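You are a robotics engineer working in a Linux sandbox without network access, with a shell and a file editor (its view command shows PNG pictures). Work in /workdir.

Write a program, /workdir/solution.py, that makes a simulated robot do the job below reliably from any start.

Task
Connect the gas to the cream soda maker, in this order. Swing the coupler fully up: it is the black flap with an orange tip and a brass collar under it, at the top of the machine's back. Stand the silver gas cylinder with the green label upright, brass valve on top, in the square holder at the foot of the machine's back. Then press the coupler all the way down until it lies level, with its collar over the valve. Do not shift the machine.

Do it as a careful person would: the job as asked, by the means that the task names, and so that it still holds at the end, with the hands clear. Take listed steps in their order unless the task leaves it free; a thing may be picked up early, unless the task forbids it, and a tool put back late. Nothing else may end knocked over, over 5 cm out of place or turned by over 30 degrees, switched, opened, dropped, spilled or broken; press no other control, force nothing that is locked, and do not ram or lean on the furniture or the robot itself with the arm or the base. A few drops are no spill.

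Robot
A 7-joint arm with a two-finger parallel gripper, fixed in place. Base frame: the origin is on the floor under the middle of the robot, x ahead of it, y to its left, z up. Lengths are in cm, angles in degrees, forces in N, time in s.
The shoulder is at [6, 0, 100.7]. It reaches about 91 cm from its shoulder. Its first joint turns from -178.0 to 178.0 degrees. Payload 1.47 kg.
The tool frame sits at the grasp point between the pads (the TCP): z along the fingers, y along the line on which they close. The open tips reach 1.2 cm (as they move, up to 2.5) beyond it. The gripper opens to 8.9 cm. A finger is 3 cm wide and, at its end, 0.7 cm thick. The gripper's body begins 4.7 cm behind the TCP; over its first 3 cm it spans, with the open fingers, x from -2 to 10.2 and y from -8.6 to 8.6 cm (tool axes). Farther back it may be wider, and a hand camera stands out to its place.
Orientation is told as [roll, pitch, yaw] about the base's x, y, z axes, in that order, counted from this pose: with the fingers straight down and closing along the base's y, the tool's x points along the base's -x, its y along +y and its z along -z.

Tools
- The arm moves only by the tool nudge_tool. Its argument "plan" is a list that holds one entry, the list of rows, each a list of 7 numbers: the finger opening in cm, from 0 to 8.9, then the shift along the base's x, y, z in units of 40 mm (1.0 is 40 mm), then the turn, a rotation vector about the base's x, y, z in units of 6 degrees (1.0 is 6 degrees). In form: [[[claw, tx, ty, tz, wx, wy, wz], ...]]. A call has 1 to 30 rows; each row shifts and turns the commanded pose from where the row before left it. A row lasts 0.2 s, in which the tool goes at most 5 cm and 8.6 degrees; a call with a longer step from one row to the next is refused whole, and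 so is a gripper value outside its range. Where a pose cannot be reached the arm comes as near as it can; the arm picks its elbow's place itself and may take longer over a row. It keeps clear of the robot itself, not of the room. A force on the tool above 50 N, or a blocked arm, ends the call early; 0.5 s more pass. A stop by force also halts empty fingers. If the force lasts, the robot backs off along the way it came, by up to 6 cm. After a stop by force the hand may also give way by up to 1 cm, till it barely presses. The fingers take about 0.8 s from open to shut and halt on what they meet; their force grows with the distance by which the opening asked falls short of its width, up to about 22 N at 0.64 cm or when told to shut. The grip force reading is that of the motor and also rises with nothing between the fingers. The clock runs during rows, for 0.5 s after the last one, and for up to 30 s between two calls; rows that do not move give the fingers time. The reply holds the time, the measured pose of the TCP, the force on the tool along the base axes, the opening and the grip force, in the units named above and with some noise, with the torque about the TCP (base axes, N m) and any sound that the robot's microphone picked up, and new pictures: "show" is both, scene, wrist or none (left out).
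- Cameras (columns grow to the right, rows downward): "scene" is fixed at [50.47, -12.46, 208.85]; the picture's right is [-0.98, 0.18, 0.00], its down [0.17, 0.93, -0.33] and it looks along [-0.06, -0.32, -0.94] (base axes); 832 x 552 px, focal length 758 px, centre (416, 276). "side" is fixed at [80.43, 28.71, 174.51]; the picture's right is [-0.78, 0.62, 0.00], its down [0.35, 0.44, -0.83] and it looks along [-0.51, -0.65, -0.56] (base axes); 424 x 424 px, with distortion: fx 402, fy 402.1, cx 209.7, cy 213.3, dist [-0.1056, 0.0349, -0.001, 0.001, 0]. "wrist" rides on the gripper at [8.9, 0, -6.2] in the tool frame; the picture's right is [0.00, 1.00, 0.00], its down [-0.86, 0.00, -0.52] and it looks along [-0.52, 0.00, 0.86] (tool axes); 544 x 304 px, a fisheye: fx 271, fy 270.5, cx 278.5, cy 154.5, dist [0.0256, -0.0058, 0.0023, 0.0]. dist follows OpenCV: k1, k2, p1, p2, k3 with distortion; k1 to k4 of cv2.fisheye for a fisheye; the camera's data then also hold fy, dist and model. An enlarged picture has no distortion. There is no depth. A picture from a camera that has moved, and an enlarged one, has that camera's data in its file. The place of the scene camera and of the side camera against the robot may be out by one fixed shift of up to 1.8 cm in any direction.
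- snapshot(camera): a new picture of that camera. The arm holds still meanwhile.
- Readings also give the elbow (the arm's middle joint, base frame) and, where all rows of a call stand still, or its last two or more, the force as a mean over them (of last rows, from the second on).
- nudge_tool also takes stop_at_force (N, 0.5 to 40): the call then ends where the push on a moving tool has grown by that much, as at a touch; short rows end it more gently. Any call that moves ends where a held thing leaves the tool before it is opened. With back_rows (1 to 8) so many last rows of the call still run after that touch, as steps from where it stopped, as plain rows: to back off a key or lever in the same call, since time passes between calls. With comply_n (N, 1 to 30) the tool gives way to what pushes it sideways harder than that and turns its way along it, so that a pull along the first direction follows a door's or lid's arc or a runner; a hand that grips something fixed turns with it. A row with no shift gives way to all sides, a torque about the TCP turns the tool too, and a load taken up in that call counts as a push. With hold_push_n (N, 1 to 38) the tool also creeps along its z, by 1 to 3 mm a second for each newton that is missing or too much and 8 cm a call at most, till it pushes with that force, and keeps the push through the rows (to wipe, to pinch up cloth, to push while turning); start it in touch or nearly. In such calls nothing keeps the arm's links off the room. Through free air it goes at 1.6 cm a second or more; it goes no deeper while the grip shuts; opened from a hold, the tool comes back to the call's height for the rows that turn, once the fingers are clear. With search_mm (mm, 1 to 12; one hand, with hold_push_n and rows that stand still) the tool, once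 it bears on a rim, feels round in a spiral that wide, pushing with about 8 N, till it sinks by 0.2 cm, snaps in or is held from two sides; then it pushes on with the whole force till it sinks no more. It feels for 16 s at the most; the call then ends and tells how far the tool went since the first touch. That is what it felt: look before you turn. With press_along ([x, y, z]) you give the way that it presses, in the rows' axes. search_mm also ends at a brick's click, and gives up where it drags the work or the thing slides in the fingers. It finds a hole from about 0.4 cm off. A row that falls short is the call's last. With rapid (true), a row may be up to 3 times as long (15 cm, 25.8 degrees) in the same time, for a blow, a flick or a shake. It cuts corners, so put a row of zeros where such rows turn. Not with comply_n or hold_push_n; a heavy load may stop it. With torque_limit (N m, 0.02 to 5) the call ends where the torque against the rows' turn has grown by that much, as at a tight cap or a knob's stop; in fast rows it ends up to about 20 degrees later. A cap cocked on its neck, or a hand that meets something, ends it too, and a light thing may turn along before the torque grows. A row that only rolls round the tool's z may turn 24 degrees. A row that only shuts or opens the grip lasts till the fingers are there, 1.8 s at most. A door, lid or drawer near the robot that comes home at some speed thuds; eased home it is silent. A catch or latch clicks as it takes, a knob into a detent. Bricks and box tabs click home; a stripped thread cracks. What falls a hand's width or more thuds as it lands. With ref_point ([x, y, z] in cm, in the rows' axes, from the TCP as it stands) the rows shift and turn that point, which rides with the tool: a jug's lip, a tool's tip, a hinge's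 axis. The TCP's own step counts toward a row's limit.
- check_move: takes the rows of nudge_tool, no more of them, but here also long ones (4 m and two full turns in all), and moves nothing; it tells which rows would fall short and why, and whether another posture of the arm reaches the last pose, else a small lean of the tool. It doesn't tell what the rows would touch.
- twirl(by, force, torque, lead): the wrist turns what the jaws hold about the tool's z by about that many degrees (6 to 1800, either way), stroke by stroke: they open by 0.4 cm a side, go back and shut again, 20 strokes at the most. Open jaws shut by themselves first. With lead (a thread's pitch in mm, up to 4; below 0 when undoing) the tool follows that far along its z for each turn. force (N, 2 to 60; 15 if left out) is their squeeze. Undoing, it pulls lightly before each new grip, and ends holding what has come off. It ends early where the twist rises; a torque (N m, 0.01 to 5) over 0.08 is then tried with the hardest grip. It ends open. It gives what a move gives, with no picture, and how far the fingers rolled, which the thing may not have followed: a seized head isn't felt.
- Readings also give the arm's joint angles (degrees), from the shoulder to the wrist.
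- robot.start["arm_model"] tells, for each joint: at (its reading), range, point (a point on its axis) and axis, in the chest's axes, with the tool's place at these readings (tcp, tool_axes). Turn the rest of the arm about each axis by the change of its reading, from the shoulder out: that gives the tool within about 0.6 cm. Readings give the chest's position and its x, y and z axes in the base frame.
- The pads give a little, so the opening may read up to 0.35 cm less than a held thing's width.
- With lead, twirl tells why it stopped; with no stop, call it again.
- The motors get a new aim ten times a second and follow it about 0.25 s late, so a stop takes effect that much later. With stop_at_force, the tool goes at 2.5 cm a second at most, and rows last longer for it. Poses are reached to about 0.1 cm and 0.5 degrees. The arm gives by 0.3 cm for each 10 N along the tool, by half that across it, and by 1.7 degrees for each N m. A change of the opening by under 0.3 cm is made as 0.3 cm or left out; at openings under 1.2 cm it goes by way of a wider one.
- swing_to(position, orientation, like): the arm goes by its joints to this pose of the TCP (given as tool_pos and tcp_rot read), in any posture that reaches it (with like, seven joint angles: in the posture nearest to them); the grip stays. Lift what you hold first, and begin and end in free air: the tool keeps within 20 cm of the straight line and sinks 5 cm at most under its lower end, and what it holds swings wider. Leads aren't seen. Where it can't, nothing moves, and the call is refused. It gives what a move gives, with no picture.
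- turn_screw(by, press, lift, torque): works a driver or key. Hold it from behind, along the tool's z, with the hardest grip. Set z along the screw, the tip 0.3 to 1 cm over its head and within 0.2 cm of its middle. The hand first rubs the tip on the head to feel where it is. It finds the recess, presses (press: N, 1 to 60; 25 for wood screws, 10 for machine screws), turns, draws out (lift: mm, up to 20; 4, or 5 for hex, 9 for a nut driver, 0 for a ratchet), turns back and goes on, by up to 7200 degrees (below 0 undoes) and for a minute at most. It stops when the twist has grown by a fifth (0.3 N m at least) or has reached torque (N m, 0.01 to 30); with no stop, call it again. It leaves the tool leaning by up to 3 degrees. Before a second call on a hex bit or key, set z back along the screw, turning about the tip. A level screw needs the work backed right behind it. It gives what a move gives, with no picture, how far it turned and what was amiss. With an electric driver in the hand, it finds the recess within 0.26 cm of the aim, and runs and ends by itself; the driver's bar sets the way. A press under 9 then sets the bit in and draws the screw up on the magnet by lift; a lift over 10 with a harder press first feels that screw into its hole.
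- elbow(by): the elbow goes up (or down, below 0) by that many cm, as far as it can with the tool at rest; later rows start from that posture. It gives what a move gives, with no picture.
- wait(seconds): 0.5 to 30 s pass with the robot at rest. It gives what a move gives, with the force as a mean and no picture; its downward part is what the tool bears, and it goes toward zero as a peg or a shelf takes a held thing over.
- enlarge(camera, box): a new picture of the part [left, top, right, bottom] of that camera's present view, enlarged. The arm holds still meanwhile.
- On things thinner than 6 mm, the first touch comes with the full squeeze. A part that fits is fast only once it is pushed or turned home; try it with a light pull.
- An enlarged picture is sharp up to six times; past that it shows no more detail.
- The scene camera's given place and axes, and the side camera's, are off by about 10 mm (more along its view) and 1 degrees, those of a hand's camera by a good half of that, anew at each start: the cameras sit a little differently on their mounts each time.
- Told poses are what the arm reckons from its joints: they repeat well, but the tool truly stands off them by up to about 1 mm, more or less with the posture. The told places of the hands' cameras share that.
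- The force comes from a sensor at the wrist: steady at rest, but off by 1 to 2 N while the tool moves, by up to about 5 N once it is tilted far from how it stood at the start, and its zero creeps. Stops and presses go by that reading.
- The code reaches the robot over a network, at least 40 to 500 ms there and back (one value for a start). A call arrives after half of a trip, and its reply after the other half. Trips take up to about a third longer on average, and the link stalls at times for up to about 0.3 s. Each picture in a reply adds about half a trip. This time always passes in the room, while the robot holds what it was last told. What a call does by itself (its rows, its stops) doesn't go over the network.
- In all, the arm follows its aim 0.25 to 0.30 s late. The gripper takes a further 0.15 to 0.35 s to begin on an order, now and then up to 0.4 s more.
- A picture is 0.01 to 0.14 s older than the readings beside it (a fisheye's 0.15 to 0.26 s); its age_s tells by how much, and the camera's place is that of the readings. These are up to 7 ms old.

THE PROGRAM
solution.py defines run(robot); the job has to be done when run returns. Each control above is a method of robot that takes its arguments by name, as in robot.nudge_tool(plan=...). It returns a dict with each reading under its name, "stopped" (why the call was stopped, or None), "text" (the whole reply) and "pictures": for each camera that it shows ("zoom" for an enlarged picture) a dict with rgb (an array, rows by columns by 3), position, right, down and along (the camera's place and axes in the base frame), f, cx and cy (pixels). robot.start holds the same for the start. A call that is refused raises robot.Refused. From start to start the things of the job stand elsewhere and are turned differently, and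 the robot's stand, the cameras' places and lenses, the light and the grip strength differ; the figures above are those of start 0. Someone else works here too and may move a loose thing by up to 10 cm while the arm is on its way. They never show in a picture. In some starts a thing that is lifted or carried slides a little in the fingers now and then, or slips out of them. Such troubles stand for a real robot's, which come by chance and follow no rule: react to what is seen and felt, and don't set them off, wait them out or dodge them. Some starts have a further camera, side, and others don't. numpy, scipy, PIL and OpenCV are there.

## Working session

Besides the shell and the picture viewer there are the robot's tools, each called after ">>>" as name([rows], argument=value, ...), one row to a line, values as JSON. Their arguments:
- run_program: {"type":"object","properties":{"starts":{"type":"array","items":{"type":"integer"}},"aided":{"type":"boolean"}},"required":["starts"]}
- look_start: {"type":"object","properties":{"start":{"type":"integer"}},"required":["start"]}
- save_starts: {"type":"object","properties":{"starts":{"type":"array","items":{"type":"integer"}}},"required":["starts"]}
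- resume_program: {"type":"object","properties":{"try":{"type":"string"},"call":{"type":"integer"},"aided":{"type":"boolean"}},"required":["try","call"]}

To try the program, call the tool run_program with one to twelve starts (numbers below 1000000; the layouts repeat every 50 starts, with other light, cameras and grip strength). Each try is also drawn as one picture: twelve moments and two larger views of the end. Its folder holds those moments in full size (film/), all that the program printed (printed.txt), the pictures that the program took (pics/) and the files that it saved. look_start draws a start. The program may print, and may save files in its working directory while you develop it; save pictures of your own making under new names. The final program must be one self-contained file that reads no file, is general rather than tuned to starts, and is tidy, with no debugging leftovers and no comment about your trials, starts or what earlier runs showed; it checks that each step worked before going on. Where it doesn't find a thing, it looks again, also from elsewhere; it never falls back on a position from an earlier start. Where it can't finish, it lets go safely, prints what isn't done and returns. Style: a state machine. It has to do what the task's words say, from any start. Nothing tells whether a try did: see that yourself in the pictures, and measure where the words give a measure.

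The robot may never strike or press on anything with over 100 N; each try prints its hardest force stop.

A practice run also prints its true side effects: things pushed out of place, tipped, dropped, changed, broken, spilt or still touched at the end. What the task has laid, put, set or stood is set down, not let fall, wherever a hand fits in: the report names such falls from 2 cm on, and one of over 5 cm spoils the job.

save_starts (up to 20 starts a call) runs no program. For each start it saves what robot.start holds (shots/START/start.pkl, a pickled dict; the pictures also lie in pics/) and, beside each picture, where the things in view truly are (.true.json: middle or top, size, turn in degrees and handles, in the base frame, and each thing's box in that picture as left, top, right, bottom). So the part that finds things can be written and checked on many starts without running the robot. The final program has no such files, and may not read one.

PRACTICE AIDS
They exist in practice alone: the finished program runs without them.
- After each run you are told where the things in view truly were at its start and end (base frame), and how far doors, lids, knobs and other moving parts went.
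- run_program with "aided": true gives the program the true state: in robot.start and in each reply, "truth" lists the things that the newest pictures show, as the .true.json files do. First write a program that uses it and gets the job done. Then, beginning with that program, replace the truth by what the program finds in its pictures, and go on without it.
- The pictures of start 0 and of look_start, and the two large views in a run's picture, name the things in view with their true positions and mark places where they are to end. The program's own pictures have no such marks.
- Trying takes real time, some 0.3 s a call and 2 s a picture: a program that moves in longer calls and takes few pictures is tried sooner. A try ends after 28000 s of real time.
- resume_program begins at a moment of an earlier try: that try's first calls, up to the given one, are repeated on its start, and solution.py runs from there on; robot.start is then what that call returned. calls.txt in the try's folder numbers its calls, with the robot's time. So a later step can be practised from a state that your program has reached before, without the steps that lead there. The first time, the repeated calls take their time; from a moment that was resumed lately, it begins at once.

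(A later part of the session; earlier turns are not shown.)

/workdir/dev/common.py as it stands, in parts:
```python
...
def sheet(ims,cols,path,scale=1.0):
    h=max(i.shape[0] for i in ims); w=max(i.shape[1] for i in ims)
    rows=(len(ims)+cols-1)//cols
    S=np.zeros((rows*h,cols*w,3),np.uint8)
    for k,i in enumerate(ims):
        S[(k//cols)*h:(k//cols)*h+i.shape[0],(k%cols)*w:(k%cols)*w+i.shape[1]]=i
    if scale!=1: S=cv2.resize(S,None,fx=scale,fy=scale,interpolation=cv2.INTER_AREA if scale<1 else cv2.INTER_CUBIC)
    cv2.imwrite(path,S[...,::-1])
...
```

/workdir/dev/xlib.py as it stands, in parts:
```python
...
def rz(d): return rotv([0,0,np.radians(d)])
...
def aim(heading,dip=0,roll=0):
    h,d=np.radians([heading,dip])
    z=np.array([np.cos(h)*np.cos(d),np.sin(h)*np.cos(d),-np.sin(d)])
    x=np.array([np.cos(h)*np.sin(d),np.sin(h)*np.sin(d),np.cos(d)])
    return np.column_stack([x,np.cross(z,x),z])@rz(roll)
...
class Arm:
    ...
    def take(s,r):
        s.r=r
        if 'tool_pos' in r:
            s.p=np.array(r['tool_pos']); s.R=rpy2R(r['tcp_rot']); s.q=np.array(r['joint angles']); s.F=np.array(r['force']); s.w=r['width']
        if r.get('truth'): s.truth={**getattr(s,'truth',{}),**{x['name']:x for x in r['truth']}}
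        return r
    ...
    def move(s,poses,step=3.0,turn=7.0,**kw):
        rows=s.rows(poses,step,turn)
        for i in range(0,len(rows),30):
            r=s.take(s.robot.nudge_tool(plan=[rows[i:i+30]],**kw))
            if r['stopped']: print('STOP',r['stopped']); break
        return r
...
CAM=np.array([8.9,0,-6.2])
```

>>> run_program(starts=[1,22,19,16], aided=true)

```text
start 1: the program ran to its end; ended at 84 s after 36 calls; force stops 2, the hardest at 73 N; side effects: cylinder tipped; picture: runs/009_start1/film.png
truly, at the start (base frame, cm): gas cylinder coupler middle [60.1, -30.5, 124.2], turned to -3.0 degrees (shut -3.0, open 110.0); spare gas cylinder middle [47.6, -54.7, 105.0], turned -166.0 degrees; gas cylinder bay top [60.4, -29.8, 92.0], turned -25.0 degrees; soda maker middle [57.5, -36.0, 107.5], turned -25.0 degrees
truly, at the end (base frame, cm): gas cylinder coupler middle [59.3, -31.6, 124.6], turned to 1.0 degrees (shut -3.0, open 110.0); spare gas cylinder middle [54.7, -71.5, 93.0], turned -157.0 degrees; gas cylinder bay top [59.5, -31.0, 92.0], turned -19.0 degrees; soda maker gas button middle [55.6, -42.7, 125.4], slid to -0.0 (shut 0.0, open 0.4); soda maker clamp middle [55.4, -43.4, 117.6], slid to 0.06 (shut 0.0, open 3.8); soda maker middle [57.3, -37.5, 107.5], turned -19.0 degrees
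truly, parts that move: gas cylinder coupler turns from -3 (shut) to 110 (open) degrees: -3 at the start, -3 to 110 on the way, 1 at the end; soda maker gas button slides from 0 (shut) to 4 (open) mm: -0 at the start, -0 to -0 on the way, -0 at the end; soda maker clamp slides from 0 (shut) to 38 (open) mm: 0.2 at the start, 0.2 to 0.6 on the way, 0.6 at the end
t 39.0 
[-0.04, -0.07, 0.06]
out [-20.1 -19.6  20. ] e0.1 q [-56 -27  12 145 -96  37 116] F [-0.5  0.2 -0.3] el [-69.   9.  39.] wr [-37.  -3.  30.] t 41.9 
mid [-15.9   8.   31. ] e0.1 q [-41   2  54 101 -71 108 109] F [-0.6 -0.6 -0.2] el [-57.   7.  40.] wr [-29.  28.  40.] t 45.5 
front [-2.2  8.3 31.6] e0.1 q [-25  34  48  68 -96 117 100] F [-0.6 -0.1  0. ] el [-43.   8.  33.] wr [-15.  29.  39.] t 47.4 
above [-0.   0.5 31.5] e0.1 q [-37  30  48  73 -95 108  99] F [-0.5 -0.1 -0.2] el [-44.   4.  34.] wr [-13.  21.  39.] t 49.2 
[ 12.46 -40.23   3.  ] 90
in [-0.1  0.5 19.9] e0.1 q [-40  33  48  86 -93 105 114] F [-0.6  0.1 -0.3] el [-43.   3.  33.] wr [-13.  21.  29.] t 54.4 
down [-0.1  0.5 17.6] e0.1 q [-40  34  47  88 -93 104 117] F [-0.4 -0.1 -0.2] el [-42.   3.  33.] wr [-13.  21.  27.] t 58.4 
open [-0.1  0.5 17.6]  q [-40  34  47  88 -93 104 117] F [-0.3 -0.  -0.1] el [-42.   3.  33.] wr [-13.  21.  27.] t 59.9 
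back [-3.2 12.1 17.6] e0.1 q [-25  40  49  80 -93 118 119] F [-0.3  0.2  0. ] el [-40.   8.  31.] wr [-16.  32.  28.] t 62.3 
[ 12.46 -40.23   3.  ] 90
rise [-14.  12.  44.] e0.1 q [-44 -18  47 103 -69  76  88] F [-0.2 -0.3 -0.5] el [-66.   9.  40.] wr [-36.  26.  47.] t 64.9 
behind [ -1.7 -12.8  44.7] e0.1 q [ -4  -8 -39 106 -35  -3  29] F [-0.4 -0.2 -0.7] el [-61.   1.  40.] wr [-27. -10.  42.] t 69.8 
down [-1.8  4.1 40.1]  q [-20 -11  -6 109 -90  14  91] F [-0.8 -0.2 -0.5] el [-62.   3.  40.] wr [-27.   3.  44.] t 75.0 
press 4 1.0 [-1.8  4.7 39. ]  q [-20 -11  -5 110 -93  15  94] F [-0.5 -0.1 -0.7] el [-62.   3.  40.] wr [-27.   4.  43.] t 77.0 
press 1 1.0 [-1.8  4.7 38.3]  q [-20 -11  -5 110 -94  15  96] F [-0.9 -0.1 -0.4] el [-62.   4.  40.] wr [-27.   4.  43.] t 78.1 
press -1 1.0 [-1.8  4.9 37.9]  q [-20 -11  -5 110 -96  15  98] F [-0.7  0.  -0.4] el [-62.   4.  40.] wr [-27.   4.  42.] t 79.1 
press -3 1.0 [-1.8  4.9 37.7]  q [-20 -11  -4 111 -96  16  97] F [-0.7 -0.2 -0.6] el [-62.   4.  40.] wr [-27.   4.  42.] t 80.0 
press -4 1.0 [-1.8  4.9 37.5]  q [-20 -11  -5 111 -98  16 100] F [-0.8  0.1 -0.3] el [-62.   4.  40.] wr [-27.   4.  42.] t 80.8 
press -5 1.0 [-1.8  4.9 37.3]  q [-20 -11  -4 111 -98  16 100] F [-0.6  0.1 -0.6] el [-62.   4.  40.] wr [-27.   4.  42.] t 81.8 
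press -6 1.0 [-1.8  5.  37.2]  q [-20 -11  -5 111 -97  16  99] F [-0.9 -0.1 -0.6] el [-62.   4.  40.] wr [-27.   4.  42.] t 82.5 
off [-11.4   7.6  41.4]  q [-16 -29  -2 124 -80  22  82] F [-0.7 -0.1 -0.6] el [-72.   2.  39.] wr [-37.   7.  44.] t 84.2

start 22: the program ran to its end; ended at 87 s after 36 calls; force stops 0; side effects: none; picture: runs/009_start22/film.png
truly, at the start (base frame, cm): gas cylinder coupler middle [41.1, 42.4, 124.2], turned to -3.0 degrees (shut -3.0, open 110.0); spare gas cylinder middle [39.2, 11.8, 105.0], turned 171.0 degrees; gas cylinder bay top [40.4, 42.7, 92.0], turned 65.0 degrees; soda maker gas button middle [51.6, 37.5, 125.4], slid to -0.0 (shut 0.0, open 0.4); soda maker clamp middle [52.2, 37.2, 117.7], slid to 0.02 (shut 0.0, open 3.8); soda maker middle [46.6, 39.8, 107.5], turned 65.0 degrees
truly, at the end (base frame, cm): gas cylinder coupler middle [41.0, 42.4, 124.4], turned to -0.7 degrees (shut -3.0, open 110.0); spare gas cylinder middle [40.6, 42.8, 107.0], turned -174.0 degrees; soda maker gas button middle [51.6, 37.5, 125.4], slid to -0.0 (shut 0.0, open 0.4); soda maker clamp middle [52.2, 37.2, 117.6], slid to 0.04 (shut 0.0, open 3.8); soda maker middle [46.6, 39.8, 107.5], turned 65.0 degrees
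truly, parts that move: gas cylinder coupler turns from -3 (shut) to 110 (open) degrees: -3 at the start, -3 to 110 on the way, -0.7 at the end; soda maker gas button slides from 0 (shut) to 4 (open) mm: -0 at the start, -0 to -0 on the way, -0 at the end; soda maker clamp slides from 0 (shut) to 38 (open) mm: 0.2 at the start, 0.2 to 0.4 on the way, 0.4 at the end
43 128 -52  78  96] F [ -1.8  -0.5 -11. ] el [-64.  23.  37.] wr [-29.  29.  38.] t 44.8 
front [-2.1  8.2 31.6] e0.1 q [ 19   5  72 101 -77  98 105] F [ -1.6  -0.2 -10.9] el [-47.  14.  40.] wr [-15.  29.  40.] t 47.0 
above [-0.2  0.4 31.4] e0.1 q [ 12   1  65 103 -77  83 102] F [ -2.4   0.2 -10.7] el [-48.  14.  40.] wr [-13.  21.  39.] t 48.9 
[ 0.04 -0.12 29.4 ] 0
in [-0.2  0.5 19.9] e0.1 q [ 16   9  64 114 -84  86 118] F [ -1.8  -0.5 -10.9] el [-45.  11.  39.] wr [-13.  21.  30.] t 54.4 
STOP stopped in row 10: the force on the tool changed by as much as was asked; the commanded pose now lies on the row's line, as far along as the tool got
down [-0.1  0.5 19. ] e1.5 q [ 18  11  63 114 -85  88 120] F [-2.3 -0.5 -7.9] el [-44.  10.  39.] wr [-12.  21.  29.] t 57.3 
open [-0.1  0.5 19.1]  q [ 18  11  63 114 -85  88 120] F [-2.4 -0.3 -0.3] el [-44.  10.  39.] wr [-12.  21.  29.] t 58.6 
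back [-3.2 12.1 19. ] e0.0 q [ 33  15  66 112 -80 105 124] F [-2.2 -0.6 -0.3] el [-42.  12.  38.] wr [-15.  32.  29.] t 61.1 
[ 0.08 -0.21 17.  ] 0
rise [-14.  12.  44.] e0.1 q [ 46 -44  28 124 -57  56  77] F [-0.8 -0.4  0.7] el [-69.  21.  35.] wr [-36.  26.  46.] t 64.0 
behind [ -1.7 -12.9  44.8] e0.1 q [102 -30 -58 113 -46   3  21] F [-0.2 -0.4  1.8] el [-60.   2.  38.] wr [-27.  -9.  41.] t 68.9 
down [-1.8  4.3 40.1]  q [ 54 -25  -7 123 -86  -2  83] F [-0.  -0.1  1.5] el [-61.  14.  40.] wr [-28.   3.  42.] t 74.3 
press 4 1.0 [-1.8  4.6 38.9]  q [ 52 -25  -6 123 -92  -3  89] F [ 0.2 -0.4  2.1] el [-61.  14.  40.] wr [-27.   3.  42.] t 76.4 
press 1 1.0 [-1.8  4.8 38.4]  q [ 52 -25  -5 123 -95  -2  93] F [ 0.  -0.1  1.8] el [-61.  14.  40.] wr [-27.   4.  42.] t 77.7 
press -1 0.4 [-1.8  4.8 38.2]  q [  54  -25   -6  122 -103   -1  100] F [ 0.9 -0.1  5. ] el [-61.  14.  40.] wr [-27.   4.  43.] t 79.0 
press -3 -0.7 [-1.8  4.8 38. ]  q [  54  -25   -6  122 -104   -1  102] F [ 2.2 -1.5  8.8] el [-61.  14.  40.] wr [-27.   4.  43.] t 80.4 
press -4 -0.7 [-1.8  4.8 38. ]  q [  56  -25   -7  122 -107    0  104] F [ 3.3 -2.3 13.2] el [-61.  14.  39.] wr [-27.   4.  43.] t 81.8 
press -5 -0.7 [-1.8  4.8 37.9]  q [  56  -25   -7  122 -107    0  104] F [ 5.4 -3.5 18.9] el [-61.  14.  39.] wr [-27.   4.  43.] t 83.3 
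press -6 -0.7 [-1.8  4.9 37.9]  q [  55  -25   -6  122 -106    0  103] F [ 7.7 -5.8 26.7] el [-61.  14.  40.] wr [-27.   4.  43.] t 85.1 
off [-11.3   7.8  39.8]  q [ 70 -48 -12 140 -63  15  55] F [ 0.1 -0.4  1.8] el [-72.  10.  34.] wr [-37.   8.  40.] t 87.0

start 19: the program ran to its end; ended at 96 s after 39 calls; force stops 0; side effects: cylinder tipped; picture: runs/009_start19/film.png
truly, at the start (base frame, cm): gas cylinder coupler middle [31.8, -58.8, 124.2], turned to -3.0 degrees (shut -3.0, open 110.0); spare gas cylinder middle [7.4, -75.9, 105.0], turned -96.0 degrees; gas cylinder bay top [32.1, -58.1, 92.0], turned -25.0 degrees; notebook middle [38.9, -19.8, 90.6], turned 139.0 degrees
truly, at the end (base frame, cm): gas cylinder coupler middle [29.1, -64.6, 131.5], turned to 109.8 degrees (shut -3.0, open 110.0); spare gas cylinder middle [56.6, -32.2, 93.0], turned 158.0 degrees; gas cylinder bay top [32.1, -58.1, 92.0], turned -25.0 degrees; soda maker gas button middle [26.9, -69.3, 125.4], slid to -0.0 (shut 0.0, open 0.4); soda maker clamp middle [26.6, -69.9, 117.6], slid to 0.03 (shut 0.0, open 3.8); soda maker middle [29.2, -64.3, 107.5], turned -25.0 degrees
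truly, parts that move: gas cylinder coupler turns from -3 (shut) to 110 (open) degrees: -3 at the start, -3 to 109.8 on the way, 109.8 at the end; soda maker gas button slides from 0 (shut) to 4 (open) mm: -0 at the start, -0 to -0 on the way, -0 at the end; soda maker clamp slides from 0 (shut) to 38 (open) mm: 0.2 at the start, 0.2 to 0.3 on the way, 0.3 at the end
-176  -74   50   94 -108  -52  175] F [  0.1  -0.6 -10.5] el [-22.  51.  22.] wr [-11.  28.  45.] t 51.2 
[-3.76  6.38 29.6 ] 0
STOP stopped in row 9: the force on the tool changed by as much as was asked; the commanded pose now lies on the row's line, as far along as the tool got
in [-3.1  5.5 28.9] e10.6 q [-175  -75   53   96 -107  -48  175] F [ 0.4 -1.3 -7.5] el [-22.  52.  21.] wr [-10.  26.  42.] t 53.6 
STOP stopped in row 4: the force on the tool changed by as much as was asked; the commanded pose now lies on the row's line, as far along as the tool got
down [-3.1  5.5 28.9] e12.8 q [-175  -75   53   96 -107  -48  175] F [ 0.2 -1.  -7.1] el [-22.  52.  21.] wr [-10.  26.  42.] t 54.9 
open [-3.1  5.4 28.7]  q [-175  -75   54   97 -106  -48  175] F [-0.2  0.1 -0.3] el [-22.  52.  21.] wr [-10.  26.  42.] t 57.1 
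back [-6.1 17.1 28.8] e0.2 q [-174  -94   33  108 -100  -71  175] F [ 0.2 -0.5 -0.3] el [-22.  55.  13.] wr [-12.  38.  42.] t 59.5 thud
[-4.72 15.54 15.  ] 21
rise [-14.   12.1  44. ] e0.1 q [-153  -52   31  114  -91  -55  123] F [ 0.1 -0.6 -0.3] el [-34.  56.  32.] wr [-34.  26.  51.] t 62.2 
behind [-11.8  -7.7  45.8] e11.4 q [-107   37   22   26 -132  -61  128] F [-0.3 -0.8 -0.3] el [-43.  21.  31.] wr [-36.  -5.  54.] t 67.2 
down [-11.6  -6.8  44. ]  q [-118   25   30   55 -122  -53  112] F [-0.2 -0.7 -0.3] el [-47.  25.  35.] wr [-37.  -5.  50.] t 69.2 
press 4 109.8 [-2.   4.6 39.2]  q [-121    8   38   92  -99  -42   88] F [-0.4 -0.7 -0.4] el [-46.  33.  39.] wr [-28.   3.  42.] t 87.1 
press 1 109.8 [-1.8  4.8 38.4]  q [-121    7   38   94  -95  -42   84] F [-0.2 -0.8  0. ] el [-46.  34.  39.] wr [-27.   4.  41.] t 88.7 
press -1 109.8 [-1.8  4.8 38.1]  q [-121    6   38   96  -94  -42   82] F [-0.2 -0.8 -0.1] el [-46.  34.  39.] wr [-28.   4.  41.] t 89.8 
press -3 109.8 [-1.8  4.9 37.6]  q [-121    6   38   97  -93  -42   81] F [-0.1 -0.8 -0.1] el [-46.  34.  39.] wr [-28.   4.  40.] t 91.0 
press -4 109.8 [-1.8  4.9 37.5]  q [-121    6   38   97  -92  -42   81] F [-0.1 -0.9 -0.1] el [-46.  34.  39.] wr [-27.   4.  40.] t 91.8 
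press -5 109.8 [-1.8  5.  37.3]  q [-121    6   38   98  -92  -42   81] F [-0.1 -0.7 -0.1] el [-46.  34.  39.] wr [-27.   4.  40.] t 92.8 
press -6 109.8 [-1.7  4.9 37.1]  q [-121    6   38   98  -92  -42   80] F [-0.1 -0.7 -0.3] el [-46.  34.  39.] wr [-28.   4.  39.] t 93.8 
off [-11.3   7.4  41.5]  q [-133   -7   32  102  -92  -61   88] F [-0.2 -0.5 -0.1] el [-46.  40.  40.] wr [-37.   6.  45.] t 96.2

start 16: the program ran to its end; ended at 100 s after 36 calls; force stops 0; side effects: none; picture: runs/009_start16/film.png
truly, at the start (base frame, cm): gas cylinder coupler middle [9.1, 74.0, 124.2], turned to -3.0 degrees (shut -3.0, open 110.0); spare gas cylinder middle [44.4, 70.2, 105.0], turned -12.0 degrees; gas cylinder bay top [8.3, 73.8, 92.0], turned 110.0 degrees
truly, at the end (base frame, cm): gas cylinder coupler middle [9.1, 74.0, 124.2], turned to -3.0 degrees (shut -3.0, open 110.0); spare gas cylinder middle [22.9, 60.2, 105.0], turned -21.0 degrees; gas cylinder bay top [8.3, 73.8, 92.0], turned 110.0 degrees; soda maker gas button middle [20.0, 78.0, 125.4], slid to -0.0 (shut 0.0, open 0.4); soda maker clamp middle [20.6, 78.2, 117.6], slid to 0.04 (shut 0.0, open 3.8); soda maker middle [14.8, 76.1, 107.5], turned 110.0 degrees
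truly, parts that move: gas cylinder coupler turns from -3 (shut) to 110 (open) degrees: -3 at the start, -3 to 110 on the way, -3 at the end; soda maker gas button slides from 0 (shut) to 4 (open) mm: -0 at the start, -0 to -0 on the way, -0 at the end; soda maker clamp slides from 0 (shut) to 38 (open) mm: 0.2 at the start, 0.2 to 0.4 on the way, 0.4 at the end
 [-36.  -6.  30.] t 48.3 
STOP stopped in row 12: the held thing left the tool; the commanded pose is now the measured one
mid [-17.4  -3.4  27.2] e12.1 q [ 51  -4  41 114 -85  49 105] F [0.1 0.1 0.2] el [-65.  28.  40.] wr [-32.  16.  35.] t 51.8 thud
front [-2.2  8.2 31.6] e0.1 q [ 84  33  46  69 -98  90  94] F [ 0.1 -0.1  0.5] el [-50.  22.  33.] wr [-16.  29.  38.] t 54.8 
above [-0.   0.6 31.2] e0.4 q [  81   39   43   61 -101   83   89] F [-0.1  0.1  0.5] el [-48.  20.  31.] wr [-14.  22.  37.] t 57.6 
[-17.72  -9.07  15.  ] 0
in [-0.1  0.4 19.9] e0.1 q [  77   40   43   76 -104   81  104] F [0.  0.1 0.2] el [-48.  18.  31.] wr [-13.  21.  28.] t 63.4 
down [-0.1  0.4 17.5] e0.0 q [  77   41   42   77 -104   81  107] F [-0.1  0.1  0.2] el [-48.  18.  30.] wr [-13.  21.  26.] t 67.4 
open [-0.1  0.5 17.5]  q [  77   41   42   77 -105   81  106] F [ 0.1 -0.1  0.3] el [-48.  18.  30.] wr [-13.  21.  26.] t 69.3 
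back [-3.2 12.1 17.6] e0.1 q [ 84  35  45  87 -99  92 113] F [-0.1 -0.4  0.4] el [-49.  22.  33.] wr [-16.  33.  27.] t 71.9 
[-17.72  -9.07  15.  ] 0
rise [-14.   12.   43.9] e0.1 q [ 62 -18  36 106 -69  36  82] F [ 0.1 -0.1  0.2] el [-69.  33.  40.] wr [-36.  26.  46.] t 75.0 
behind [ -1.8 -13.   44.6] e0.2 q [100  33 -41  56  82  32 -62] F [ 0.5 -0.3  0.2] el [-50.  20.  33.] wr [-24.  -0.  45.] t 81.2 
down [-1.8  4.3 40.2]  q [131  14 -39  86  85   4 -77] F [ 0.1 -0.   0.2] el [-57.  28.  38.] wr [-24.  18.  42.] t 86.6 
press 4 0.9 [-1.7  4.6 38.9]  q [130  14 -38  87  90   3 -82] F [ 0.3 -0.   0.2] el [-57.  28.  38.] wr [-24.  18.  41.] t 89.1 
press 1 0.9 [-1.8  4.8 38.3]  q [130  14 -37  87  92   3 -84] F [0.  0.  0.5] el [-57.  28.  38.] wr [-24.  19.  41.] t 90.5 
press -1 0.4 [-1.8  4.8 38.2]  q [129  14 -37  87  97   3 -89] F [ 0.4 -0.5  2.4] el [-57.  28.  38.] wr [-23.  18.  41.] t 91.8 
press -3 -1.6 [-1.8  4.8 37.8]  q [129  14 -37  87  98   3 -90] F [ 2.  -1.3  4.6] el [-57.  28.  38.] wr [-23.  19.  41.] t 93.2 
press -4 -2.4 [-1.8  4.8 37.7]  q [129  14 -36  87  98   2 -90] F [ 1.9 -2.1  6.4] el [-57.  28.  38.] wr [-23.  19.  41.] t 94.5 click
press -5 -3.0 [-1.8  4.9 37.5]  q [129  14 -36  87 100   2 -93] F [ 0.9 -2.   9. ] el [-57.  28.  38.] wr [-23.  19.  41.] t 95.7 
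press -6 -3.0 [-1.8  4.9 37.5]  q [129  14 -36  87 101   3 -93] F [ 2.6 -3.6 12.4] el [-57.  28.  38.] wr [-23.  18.  41.] t 97.2 
off [-11.3   7.6  40.8]  q [114 -10 -15 114  46  -6 -48] F [ 0.1 -0.   0.4] el [-69.  26.  40.] wr [-34.  20.  40.] t 99.9
```

```bash
cd /workdir; for s in 1 22 19 16; do echo == $s; grep -v '^press\|^off\|^rise\|^behind' runs/009_start$s/printed.txt | head -18 | cut -c1-170; done
```

```text
== 1
under [-1.7  4.6 32.5]  q [ -18  -10   -6  115 -112   18  114] F [-0.7 -0.2 -0.5] el [-62.   4.  40.] wr [-27.   4.  39.] t 14.5 
up [-1.7 -8.2 46.4]  q [-12  -9 -26 104 -48   3  44] F [-0.8  0.2 -0.7] el [-61.   2.  40.] wr [-27.  -7.  44.] t 20.3 
cyl [ -1.08 -28.    15.  ] az -27.746579872518502 h -45
ready [-20.   -0.   42.1]  q [-56 -21  46 103 -60  89  88] F [-0.6 -0.1 -0.2] el [-66.  11.  39.] wr [-34.  21.  48.] t 26.0 
over [ -9.2 -19.8  36.9] e0.1 q [-56 -15   8 115 -72  22  79] F [-0.8 -0.  -0.5] el [-64.   6.  40.] wr [-31.  -8.  42.] t 28.3 
STOP stopped in row 4: the force on the tool passed its limit at 73 N (the readings are from after the stop); the commanded pose is now the measured one
pre [ -9.4 -19.9  36.2] e19.2 q [-58 -16   9 117 -90  19 102] F [-0.5 -0.3 -0.3] el [-64.   6.  40.] wr [-32.  -8.  41.] t 29.6 
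STOP stopped in row 6: the force on the tool passed its limit at 63 N (the readings are from after the stop); the commanded pose is now the measured one
at [ -7.7 -21.1  36. ] e21.0 q [ -58  -12    7  113 -103   16  115] F [-0.6 -0.2 -0.7] el [-62.   5.  40.] wr [-31. -10.  41.] t 31.2 
shut [ -7.7 -21.2  36. ]  q [ -58  -12    7  113 -102   17  113] F [-0.9  0.2 -0.6] el [-62.   5.  40.] wr [-30. -10.  41.] t 33.0 
0.0 15.2
lift [ -1.4 -27.7  20. ] e0.1 q [ -57   11    6  105 -119   21  125] F [-0.6  0.2  0. ] el [-53.  -1.  38.] wr [-22. -16.  31.] t 37.4 
w [ -1.4 -27.7  19.9]  q [ -57   11    6  105 -119   21  125] F [-0.7  0.1 -0.4] el [-53.  -1.  38.] wr [-22. -16.  31.] t 39.0 
[-0.04, -0.07, 0.06]
out [-20.1 -19.6  20. ] e0.1 q [-56 -27  12 145 -96  37 116] F [-0.5  0.2 -0.3] el [-69.   9.  39.] wr [-37.  -3.  30.] t 41.9 
mid [-15.9   8.   31. ] e0.1 q [-41   2  54 101 -71 108 109] F [-0.6 -0.6 -0.2] el [-57.   7.  40.] wr [-29.  28.  40.] t 45.5 
front [-2.2  8.3 31.6] e0.1 q [-25  34  48  68 -96 117 100] F [-0.6 -0.1  0. ] el [-43.   8.  33.] wr [-15.  29.  39.] t 47.4 
above [-0.   0.5 31.5] e0.1 q [-37  30  48  73 -95 108  99] F [-0.5 -0.1 -0.2] el [-44.   4.  34.] wr [-13.  21.  39.] t 49.2 
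== 22
under [-1.7  4.6 32.5]  q [ 40 -23  20 143  19 -23  -9] F [ 0.2 -0.   2.2] el [-59.  18.  40.] wr [-26.  12.  28.] t 15.5 
up [-1.8 -8.2 46.5]  q [ 62 -20 -14 117  25   1 -30] F [-0.1  1.3  2. ] el [-59.  12.  40.] wr [-25.   2.  43.] t 21.5 
cyl [-28.51 -12.    15.  ] az -45.43368374639553 h -90
ready [-20.  -0.  42.]  q [ 34 -44  27 123 -53  70  76] F [-1.9 -0.6 -0.7] el [-67.  24.  35.] wr [-33.  22.  47.] t 28.3 
over [-28.5  -0.5  36.9] e0.1 q [ 32 -54  31 133 -49  81  82] F [-2.8  0.  -1. ] el [-69.  27.  32.] wr [-36.  24.  42.] t 29.8 
pre [-28.5  -0.4  17.1] e0.1 q [ 36 -53  43 159 -44  73 107] F [-2.6 -0.2 -1.3] el [-70.  26.  31.] wr [-36.  23.  26.] t 32.0 
at [-28.5 -11.5  17. ] e0.0 q [ 23 -50  27 162 -66  54 109] F [-2.4 -0.  -1.3] el [-66.  28.  33.] wr [-36.  12.  26.] t 34.4 
shut [-28.6 -11.5  17. ]  q [ 23 -50  27 162 -66  54 109] F [-2.3 -1.1 -1.2] el [-66.  28.  33.] wr [-36.  12.  26.] t 36.7 
5.96 27.6
lift [-28.5 -11.5  20. ] e0.0 q [ 24 -52  25 159 -64  55 103] F [ -2.7  -0.7 -11. ] el [-67.  28.  33.] wr [-36.  12.  28.] t 38.4 
w [-28.4 -11.5  20. ]  q [ 24 -51  25 159 -64  55 103] F [ -2.7  -0.1 -11.4] el [-67.  28.  33.] wr [-36.  12.  28.] t 40.2 
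[0.06, -0.12, 0.38]
out [-20.1  -5.   20. ] e0.1 q [ 20 -36  44 144 -56  67 110] F [ -2.9  -0.1 -11.4] el [-61.  26.  37.] wr [-27.  18.  29.] t 42.3 
mid [-16.   8.  31.] e0.1 q [ 36 -36  43 128 -52  78  96] F [ -1.8  -0.5 -11. ] el [-64.  23.  37.] wr [-29.  29.  38.] t 44.8 
front [-2.1  8.2 31.6] e0.1 q [ 19   5  72 101 -77  98 105] F [ -1.6  -0.2 -10.9] el [-47.  14.  40.] wr [-15.  29.  40.] t 47.0 
above [-0.2  0.4 31.4] e0.1 q [ 12   1  65 103 -77  83 102] F [ -2.4   0.2 -10.7] el [-48.  14.  40.] wr [-13.  21.  39.] t 48.9 
[ 0.04 -0.12 29.4 ] 0
in [-0.2  0.5 19.9] e0.1 q [ 16   9  64 114 -84  86 118] F [ -1.8  -0.5 -10.9] el [-45.  11.  39.] wr [-13.  21.  30.] t 54.4 
== 19
under [-1.8  4.5 32.5]  q [  39  -93  -60  118 -108   41   27] F [ 0.1 -0.4 -0.3] el [-57.  13.  12.] wr [-27.   8.  29.] t 15.9 
up [-1.8 -8.2 46.4]  q [ 56 -80 -50  78 -85  49  -1] F [ 0.1 -0.2 -0.4] el [-49.  13.  19.] wr [-26.  -1.  42.] t 21.7 
cyl [-14.87 -26.6   15.  ] az -63.94328068383901 h -65
ready [-20.  -0.  42.]  q [-101  -32   17  124  -38   17   49] F [ 0.3 -0.4 -0.3] el [-49.  53.  38.] wr [-32.  23.  44.] t 28.7 
over [-19.7 -16.2  37. ] e0.0 q [-89  -3  -3 112 -21  -5  20] F [ 0.3 -0.4 -0.6] el [-47.  38.  40.] wr [-33.   6.  36.] t 30.7 
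pre [-19.7 -16.2  17. ] e0.0 q [-142   10   54  111 -164   13  158] F [ 0.  -0.3 -0.4] el [-48.  32.  39.] wr [-32.   3.  30.] t 33.4 
at [-15.1 -26.2  17. ] e0.1 q [-121   32   36   85 -144   10  127] F [ 0.3 -0.3 -0.1] el [-47.  22.  33.] wr [-30.  -8.  28.] t 35.7 
shut [-15.1 -26.1  17.1]  q [-121   32   36   85 -144   10  127] F [ 0.8 -1.5 -0.3] el [-47.  22.  33.] wr [-30.  -8.  28.] t 37.6 
5.92 28.0
lift [-15.2 -26.2  20. ] e0.1 q [-118   30   32   83 -136    6  121] F [  0.3  -0.4 -10.8] el [-46.  23.  34.] wr [-31.  -8.  30.] t 39.8 
w [-15.1 -26.2  20. ]  q [-118   30   32   82 -135    6  120] F [  0.2  -0.4 -10.8] el [-46.  23.  34.] wr [-31.  -8.  30.] t 41.3 
[0.0, 0.01, 0.0]
out [-19.9 -18.1  19.9] e0.1 q [-141   13   52  104 -158    8  149] F [  0.2  -0.4 -10.7] el [-49.  31.  38.] wr [-33.   0.  33.] t 43.7 
mid [-16.    7.9  31. ] e0.1 q [-150  -61   45  119 -122  -34  163] F [ -0.1  -1.3 -10.6] el [-31.  59.  28.] wr [-24.  29.  44.] t 47.4 
front [-4.3  8.2 31.5] e2.1 q [-175  -77   47   96 -106  -55  175] F [  0.2  -0.4 -10.6] el [-22.  52.  21.] wr [-11.  29.  45.] t 50.2 
above [-3.9  7.  31.4] e7.5 q [-176  -74   50   94 -108  -52  175] F [  0.1  -0.6 -10.5] el [-22.  51.  22.] wr [-11.  28.  45.] t 51.2 
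[-3.76  6.38 29.6 ] 0
STOP stopped in row 9: the force on the tool changed by as much as was asked; the commanded pose now lies on the row's line, as far along as the tool got
== 16
under [-1.8  4.7 32.5]  q [108  15 -30 101 -45 -24  48] F [ 0.2 -0.1  0.4] el [-57.  24.  38.] wr [-28.   6.  31.] t 19.0 
up [-1.8 -8.3 46.4]  q [ 36  42  74  65 -49  16   9] F [0.1 0.7 0.1] el [-58.   9.  32.] wr [-27.  -3.  42.] t 25.1 
cyl [-15.67 -32.69  15.  ] az -48.679036269380624 h -65
ready [-20.   0.  42.]  q [ 49 -12  43 100 -64  57  81] F [-0.1 -0.1  0. ] el [-66.  31.  40.] wr [-34.  21.  47.] t 32.2 
over [-20.5 -22.3  37.1] e0.1 q [ 38   8  30  92 -76  24  76] F [-0.3  0.1  0.2] el [-63.  20.  39.] wr [-37.  -3.  42.] t 34.7 
pre [-20.6 -22.2  17. ] e0.1 q [  41   15   28  106 -122   30  125] F [-0.   0.2  0.3] el [-62.  17.  38.] wr [-36.  -4.  28.] t 37.0 
at [-15.9 -32.3  17. ] e0.1 q [  43   36   27   79 -117   26  108] F [ 0.1 -0.   0.1] el [-58.   9.  31.] wr [-32. -14.  26.] t 39.6 
shut [-15.9 -32.3  16.9]  q [  43   36   27   79 -117   26  109] F [-0.3  0.4  0.3] el [-58.   9.  32.] wr [-32. -14.  26.] t 41.8 
5.97 27.6
lift [-15.9 -32.2  20.1] e0.1 q [  43   35   28   78 -111   25  102] F [ -0.3  -0.2 -10.1] el [-58.   9.  32.] wr [-33. -14.  28.] t 44.6 
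w [-15.9 -32.3  20.1]  q [  43   35   28   78 -111   25  102] F [ -0.3   0.  -10.1] el [-58.   9.  32.] wr [-33. -14.  28.] t 46.5 
[-0.04, 0.06, 0.04]
out [-20.  -24.3  20. ] e0.0 q [  40   17   29  101 -116   26  117] F [ -0.4  -0.4 -10.1] el [-62.  16.  37.] wr [-36.  -6.  30.] t 48.3 
STOP stopped in row 12: the held thing left the tool; the commanded pose is now the measured one
mid [-17.4  -3.4  27.2] e12.1 q [ 51  -4  41 114 -85  49 105] F [0.1 0.1 0.2] el [-65.  28.  40.] wr [-32.  16.  35.] t 51.8 thud
front [-2.2  8.2 31.6] e0.1 q [ 84  33  46  69 -98  90  94] F [ 0.1 -0.1  0.5] el [-50.  22.  33.] wr [-16.  29.  38.] t 54.8 
above [-0.   0.6 31.2] e0.4 q [  81   39   43   61 -101   83   89] F [-0.1  0.1  0.5] el [-48.  20.  31.] wr [-14.  22.  37.] t 57.6 
[-17.72  -9.07  15.  ] 0
```

View /workdir/runs/009_start1/film.png

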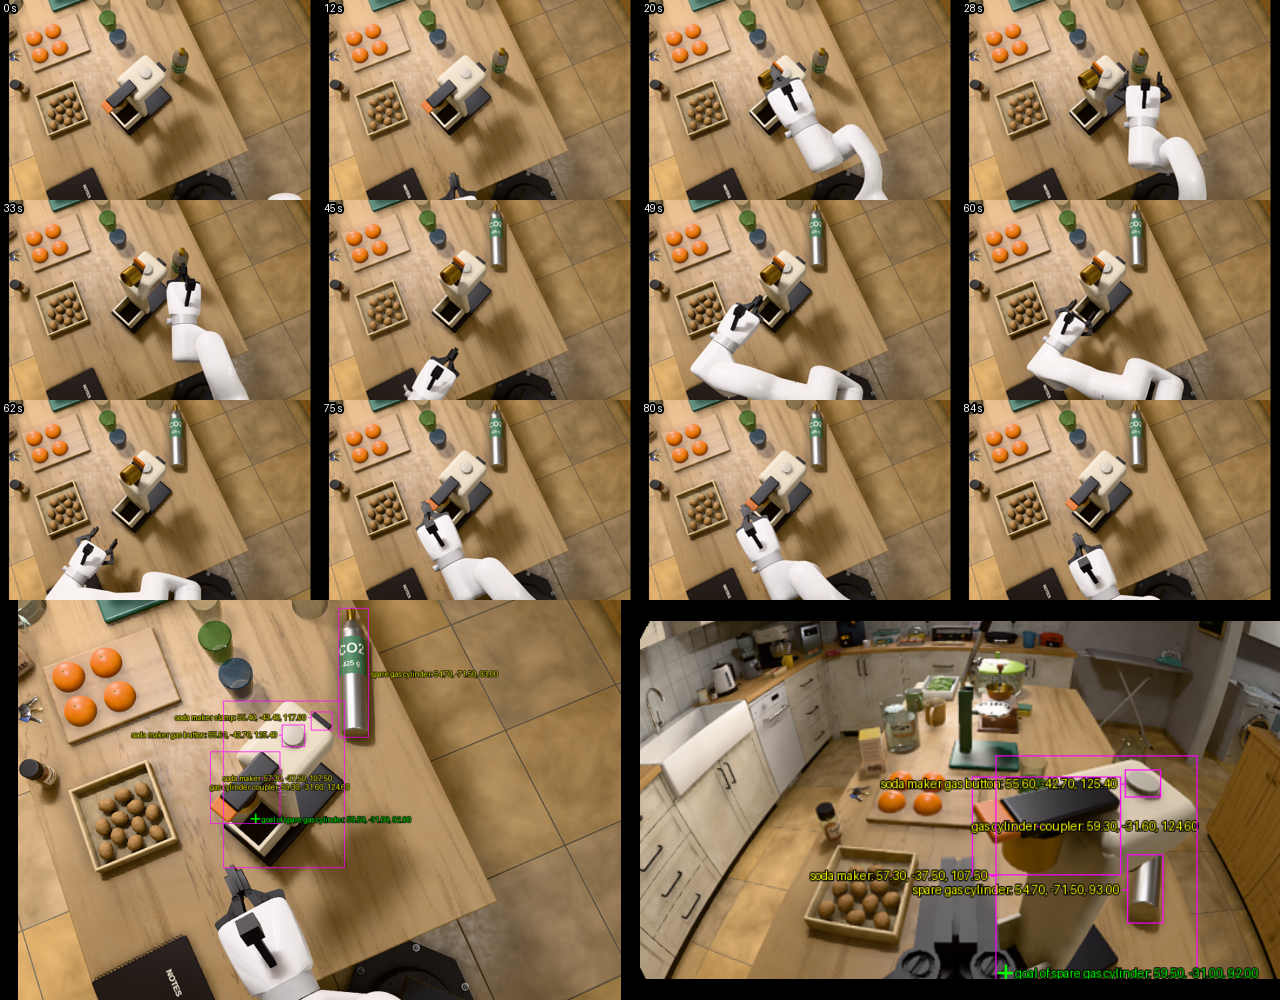

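```bash
cd /workdir/dev; tr '\n' ';' < ../runs/009_start22/calls.txt; cat > e4.py <<'E'
def run(robot):
    a=Arm(robot); a.grip=0; a.take(robot.wait(seconds=.5)); a.take(robot.snapshot(camera='scene'))
    yaw=65;M=rz(yaw);o=np.array([40.4,42.7,90])
    L=lambda p:M.T@(np.array(p)-o)
    def log(n): print(n,L(a.p),'F',(M.T@a.F).round(1),a.truth['gas cylinder coupler']['now'],L(a.truth['spare gas cylinder']['centre']),a.truth['spare gas cylinder']['tilt'],a.r.get('heard',''),a.r['stopped'])
    log('s')
    for k in range(22):
        a.take(robot.nudge_tool(plan=[[[0,0,0,-.1/4,0,0,0]]*2+[[0]*7]*3])); log(k)
        if a.F[2]>42: break
    a.take(robot.nudge_tool(plan=[[[0,0,0,.5,0,0,0]]*2+[[0]*7]*3])); log('off')
    a.take(robot.wait(seconds=3)); log('off')
    R=aim(yaw-10,-15)
    a.move([(a.p-10*a.R[:,2],a.R),(o+M@[-20,3,36]-R@CAM,R)])
    robot.enlarge(camera='wrist',box=[200,100,350,250])
E
cat xlib.py e4.py > ../solution.py
```

```text
1 1.6 s nudge_tool;2 4.0 s nudge_tool;3 7.5 s nudge_tool;4 11.1 s nudge_tool;5 13.0 s nudge_tool;6 15.5 s nudge_tool;7 21.5 s nudge_tool;8 23.4 s nudge_tool;9 25.4 s nudge_tool;10 28.3 s swing_to;11 29.8 s nudge_tool;12 32.0 s nudge_tool;13 34.4 s nudge_tool;14 36.7 s nudge_tool;15 38.4 s nudge_tool;16 40.2 s wait;17 42.3 s nudge_tool;18 44.8 s nudge_tool;19 47.0 s nudge_tool;20 48.9 s nudge_tool;21 54.4 s nudge_tool;22 57.3 s nudge_tool;23 58.6 s nudge_tool;24 61.1 s nudge_tool;25 64.0 s nudge_tool;26 65.8 s nudge_tool;27 68.9 s nudge_tool;28 74.3 s nudge_tool;29 76.4 s nudge_tool;30 77.7 s nudge_tool;31 79.0 s nudge_tool;32 80.4 s nudge_tool;33 81.8 s nudge_tool;34 83.3 s nudge_tool;35 85.1 s nudge_tool;36 87.0 s nudge_tool;
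```

>>> resume_program(try="009_start22", call=30, aided=true)

```text
start 22: the program ran to its end; ended at 126 s after 28 calls; force stops 0; side effects: none; picture: runs/010_start22/film.png
truly, at the start (base frame, cm): gas cylinder coupler middle [41.1, 42.4, 124.2], turned to -3.0 degrees (shut -3.0, open 110.0); spare gas cylinder middle [39.2, 11.8, 105.0], turned 171.0 degrees; gas cylinder bay top [40.4, 42.7, 92.0], turned 65.0 degrees; soda maker gas button middle [51.6, 37.5, 125.4], slid to -0.0 (shut 0.0, open 0.4); soda maker clamp middle [52.2, 37.2, 117.7], slid to 0.02 (shut 0.0, open 3.8); soda maker middle [46.6, 39.8, 107.5], turned 65.0 degrees
truly, at the end (base frame, cm): gas cylinder coupler middle [41.0, 42.4, 124.4], turned to -0.6 degrees (shut -3.0, open 110.0); spare gas cylinder middle [40.6, 42.7, 107.0], turned -174.0 degrees; soda maker middle [46.6, 39.8, 107.5], turned 65.0 degrees; soda maker clamp middle [52.2, 37.2, 117.6], slid to 0.09 (shut 0.0, open 3.8); soda maker gas button middle [51.6, 37.5, 125.4], slid to -0.0 (shut 0.0, open 0.4); walnut middle [31.9, 62.3, 92.1], turned 69.0 degrees; walnut middle [35.6, 65.2, 92.1], turned 1.0 degrees; walnut middle [28.2, 65.7, 92.1], turned 164.0 degrees; walnut middle [32.0, 66.8, 92.1], turned 44.0 degrees
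truly, parts that move: gas cylinder coupler turns from -3 (shut) to 110 (open) degrees: -3 at the start, -3 to 110 on the way, -0.6 at the end; soda maker gas button slides from 0 (shut) to 4 (open) mm: -0 at the start, -0 to -0 on the way, -0 at the end; soda maker clamp slides from 0 (shut) to 38 (open) mm: 0.2 at the start, 0.2 to 0.9 on the way, 0.9 at the end
s [-1.77  4.8  38.36] F [-0.  -0.1  1.9] 1.0 [ 0.18 -0.14 17.  ] 0  None
0 [-1.79  4.84 38.26] F [ 0.5 -0.2  3.5] 0.7 [ 0.18 -0.14 17.  ] 0  None
1 [-1.8   4.85 38.15] F [ 0.8 -0.3  5.6] 0.3 [ 0.18 -0.14 17.  ] 0  None
2 [-1.8   4.85 38.1 ] F [ 1.7 -0.5  6.9] 0.0 [ 0.18 -0.14 17.  ] 0  None
3 [-1.81  4.84 38.07] F [ 2.6 -0.7  8.4] -0.2 [ 0.18 -0.14 17.  ] 0  None
4 [-1.79  4.84 37.97] F [ 2.9 -0.4  9.1] -0.7 [ 0.18 -0.14 17.  ] 0  None
5 [-1.8   4.84 37.96] F [ 3.7 -0.9 11.3] -0.7 [ 0.18 -0.14 17.  ] 0  None
6 [-1.81  4.85 37.94] F [ 4.1 -0.6 13.3] -0.7 [ 0.18 -0.14 17.  ] 0  None
7 [-1.82  4.85 37.93] F [ 5.1 -0.8 15.3] -0.7 [ 0.18 -0.14 17.  ] 0  None
8 [-1.83  4.85 37.92] F [ 5.9 -0.8 17.5] -0.7 [ 0.08 -0.18 17.  ] 0  None
9 [-1.84  4.87 37.93] F [ 3.8 -0.4 19.5] -0.7 [ 0.08 -0.18 17.  ] 0  None
10 [-1.85  4.87 37.92] F [ 4.5  0.  21.6] -0.7 [ 0.08 -0.18 17.  ] 0  None
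11 [-1.86  4.87 37.9 ] F [ 5.2 -0.  23.6] -0.7 [ 0.08 -0.18 17.  ] 0  None
12 [-1.88  4.87 37.89] F [ 6.  -0.2 25.7] -0.8 [ 0.08 -0.18 17.  ] 0  None
13 [-1.89  4.88 37.88] F [ 6.6 -0.2 27.8] -0.8 [ 0.08 -0.18 17.  ] 0  None
14 [-1.89  4.86 37.84] F [ 7.2  0.  29.9] -0.8 [ 0.08 -0.18 17.  ] 0  None
15 [-1.9   4.86 37.83] F [ 8.   0.4 32. ] -0.8 [ 0.08 -0.18 17.  ] 0  None
16 [-1.92  4.87 37.82] F [ 8.8  0.  34. ] -0.8 [ 0.08 -0.18 17.  ] 0  None
17 [-1.93  4.86 37.81] F [ 9.3  0.  36. ] -0.8 [ 0.08 -0.18 17.  ] 0  None
18 [-1.94  4.87 37.8 ] F [ 9.6  0.3 37.1] -0.8 [ 0.08 -0.18 17.  ] 0  None
19 [-1.95  4.86 37.79] F [10.3  0.3 39.2] -0.8 [ 0.08 -0.18 17.  ] 0  None
20 [-1.97  4.89 37.79] F [ 8.   0.9 41. ] -0.8 [ 0.08 -0.18 17.  ] 0  None
21 [-1.98  4.89 37.78] F [ 8.6  1.2 43.1] -0.8 [ 0.08 -0.18 17.  ] 0  None
off [-1.79  4.84 38.  ] F [-0.6  0.1  3.5] -0.7 [ 0.08 -0.18 17.  ] 0  None
off [-1.78  4.84 38.  ] F [-0.5 -0.   3.2] -0.7 [ 0.08 -0.18 17.  ] 0  None
```

```bash
cd /workdir/dev; ls ../runs/010_start22/pics; python3 -c "
from common import *
a=cv2.imread(sorted(glob.glob('../runs/010_start22/pics/*zoom.png'))[-1])[...,::-1]
b=cv2.imread(sorted(glob.glob('../runs/009_start22/pics/*wrist.png'))[2])[...,::-1]
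c=cv2.imread(sorted(glob.glob('../runs/009_start22/pics/*wrist.png'))[3])[...,::-1]
d=cv2.imread(sorted(glob.glob('../runs/009_start22/pics/*wrist.png'))[4])[...,::-1]
e=cv2.imread(sorted(glob.glob('../runs/009_start22/pics/*wrist.png'))[1])[...,::-1]
sheet([a,np.vstack([e,b]),np.vstack([c,d])],3,'a.png')"
```

```text
044_scene.json
044_scene.png
077_zoom.json
077_zoom.png
```

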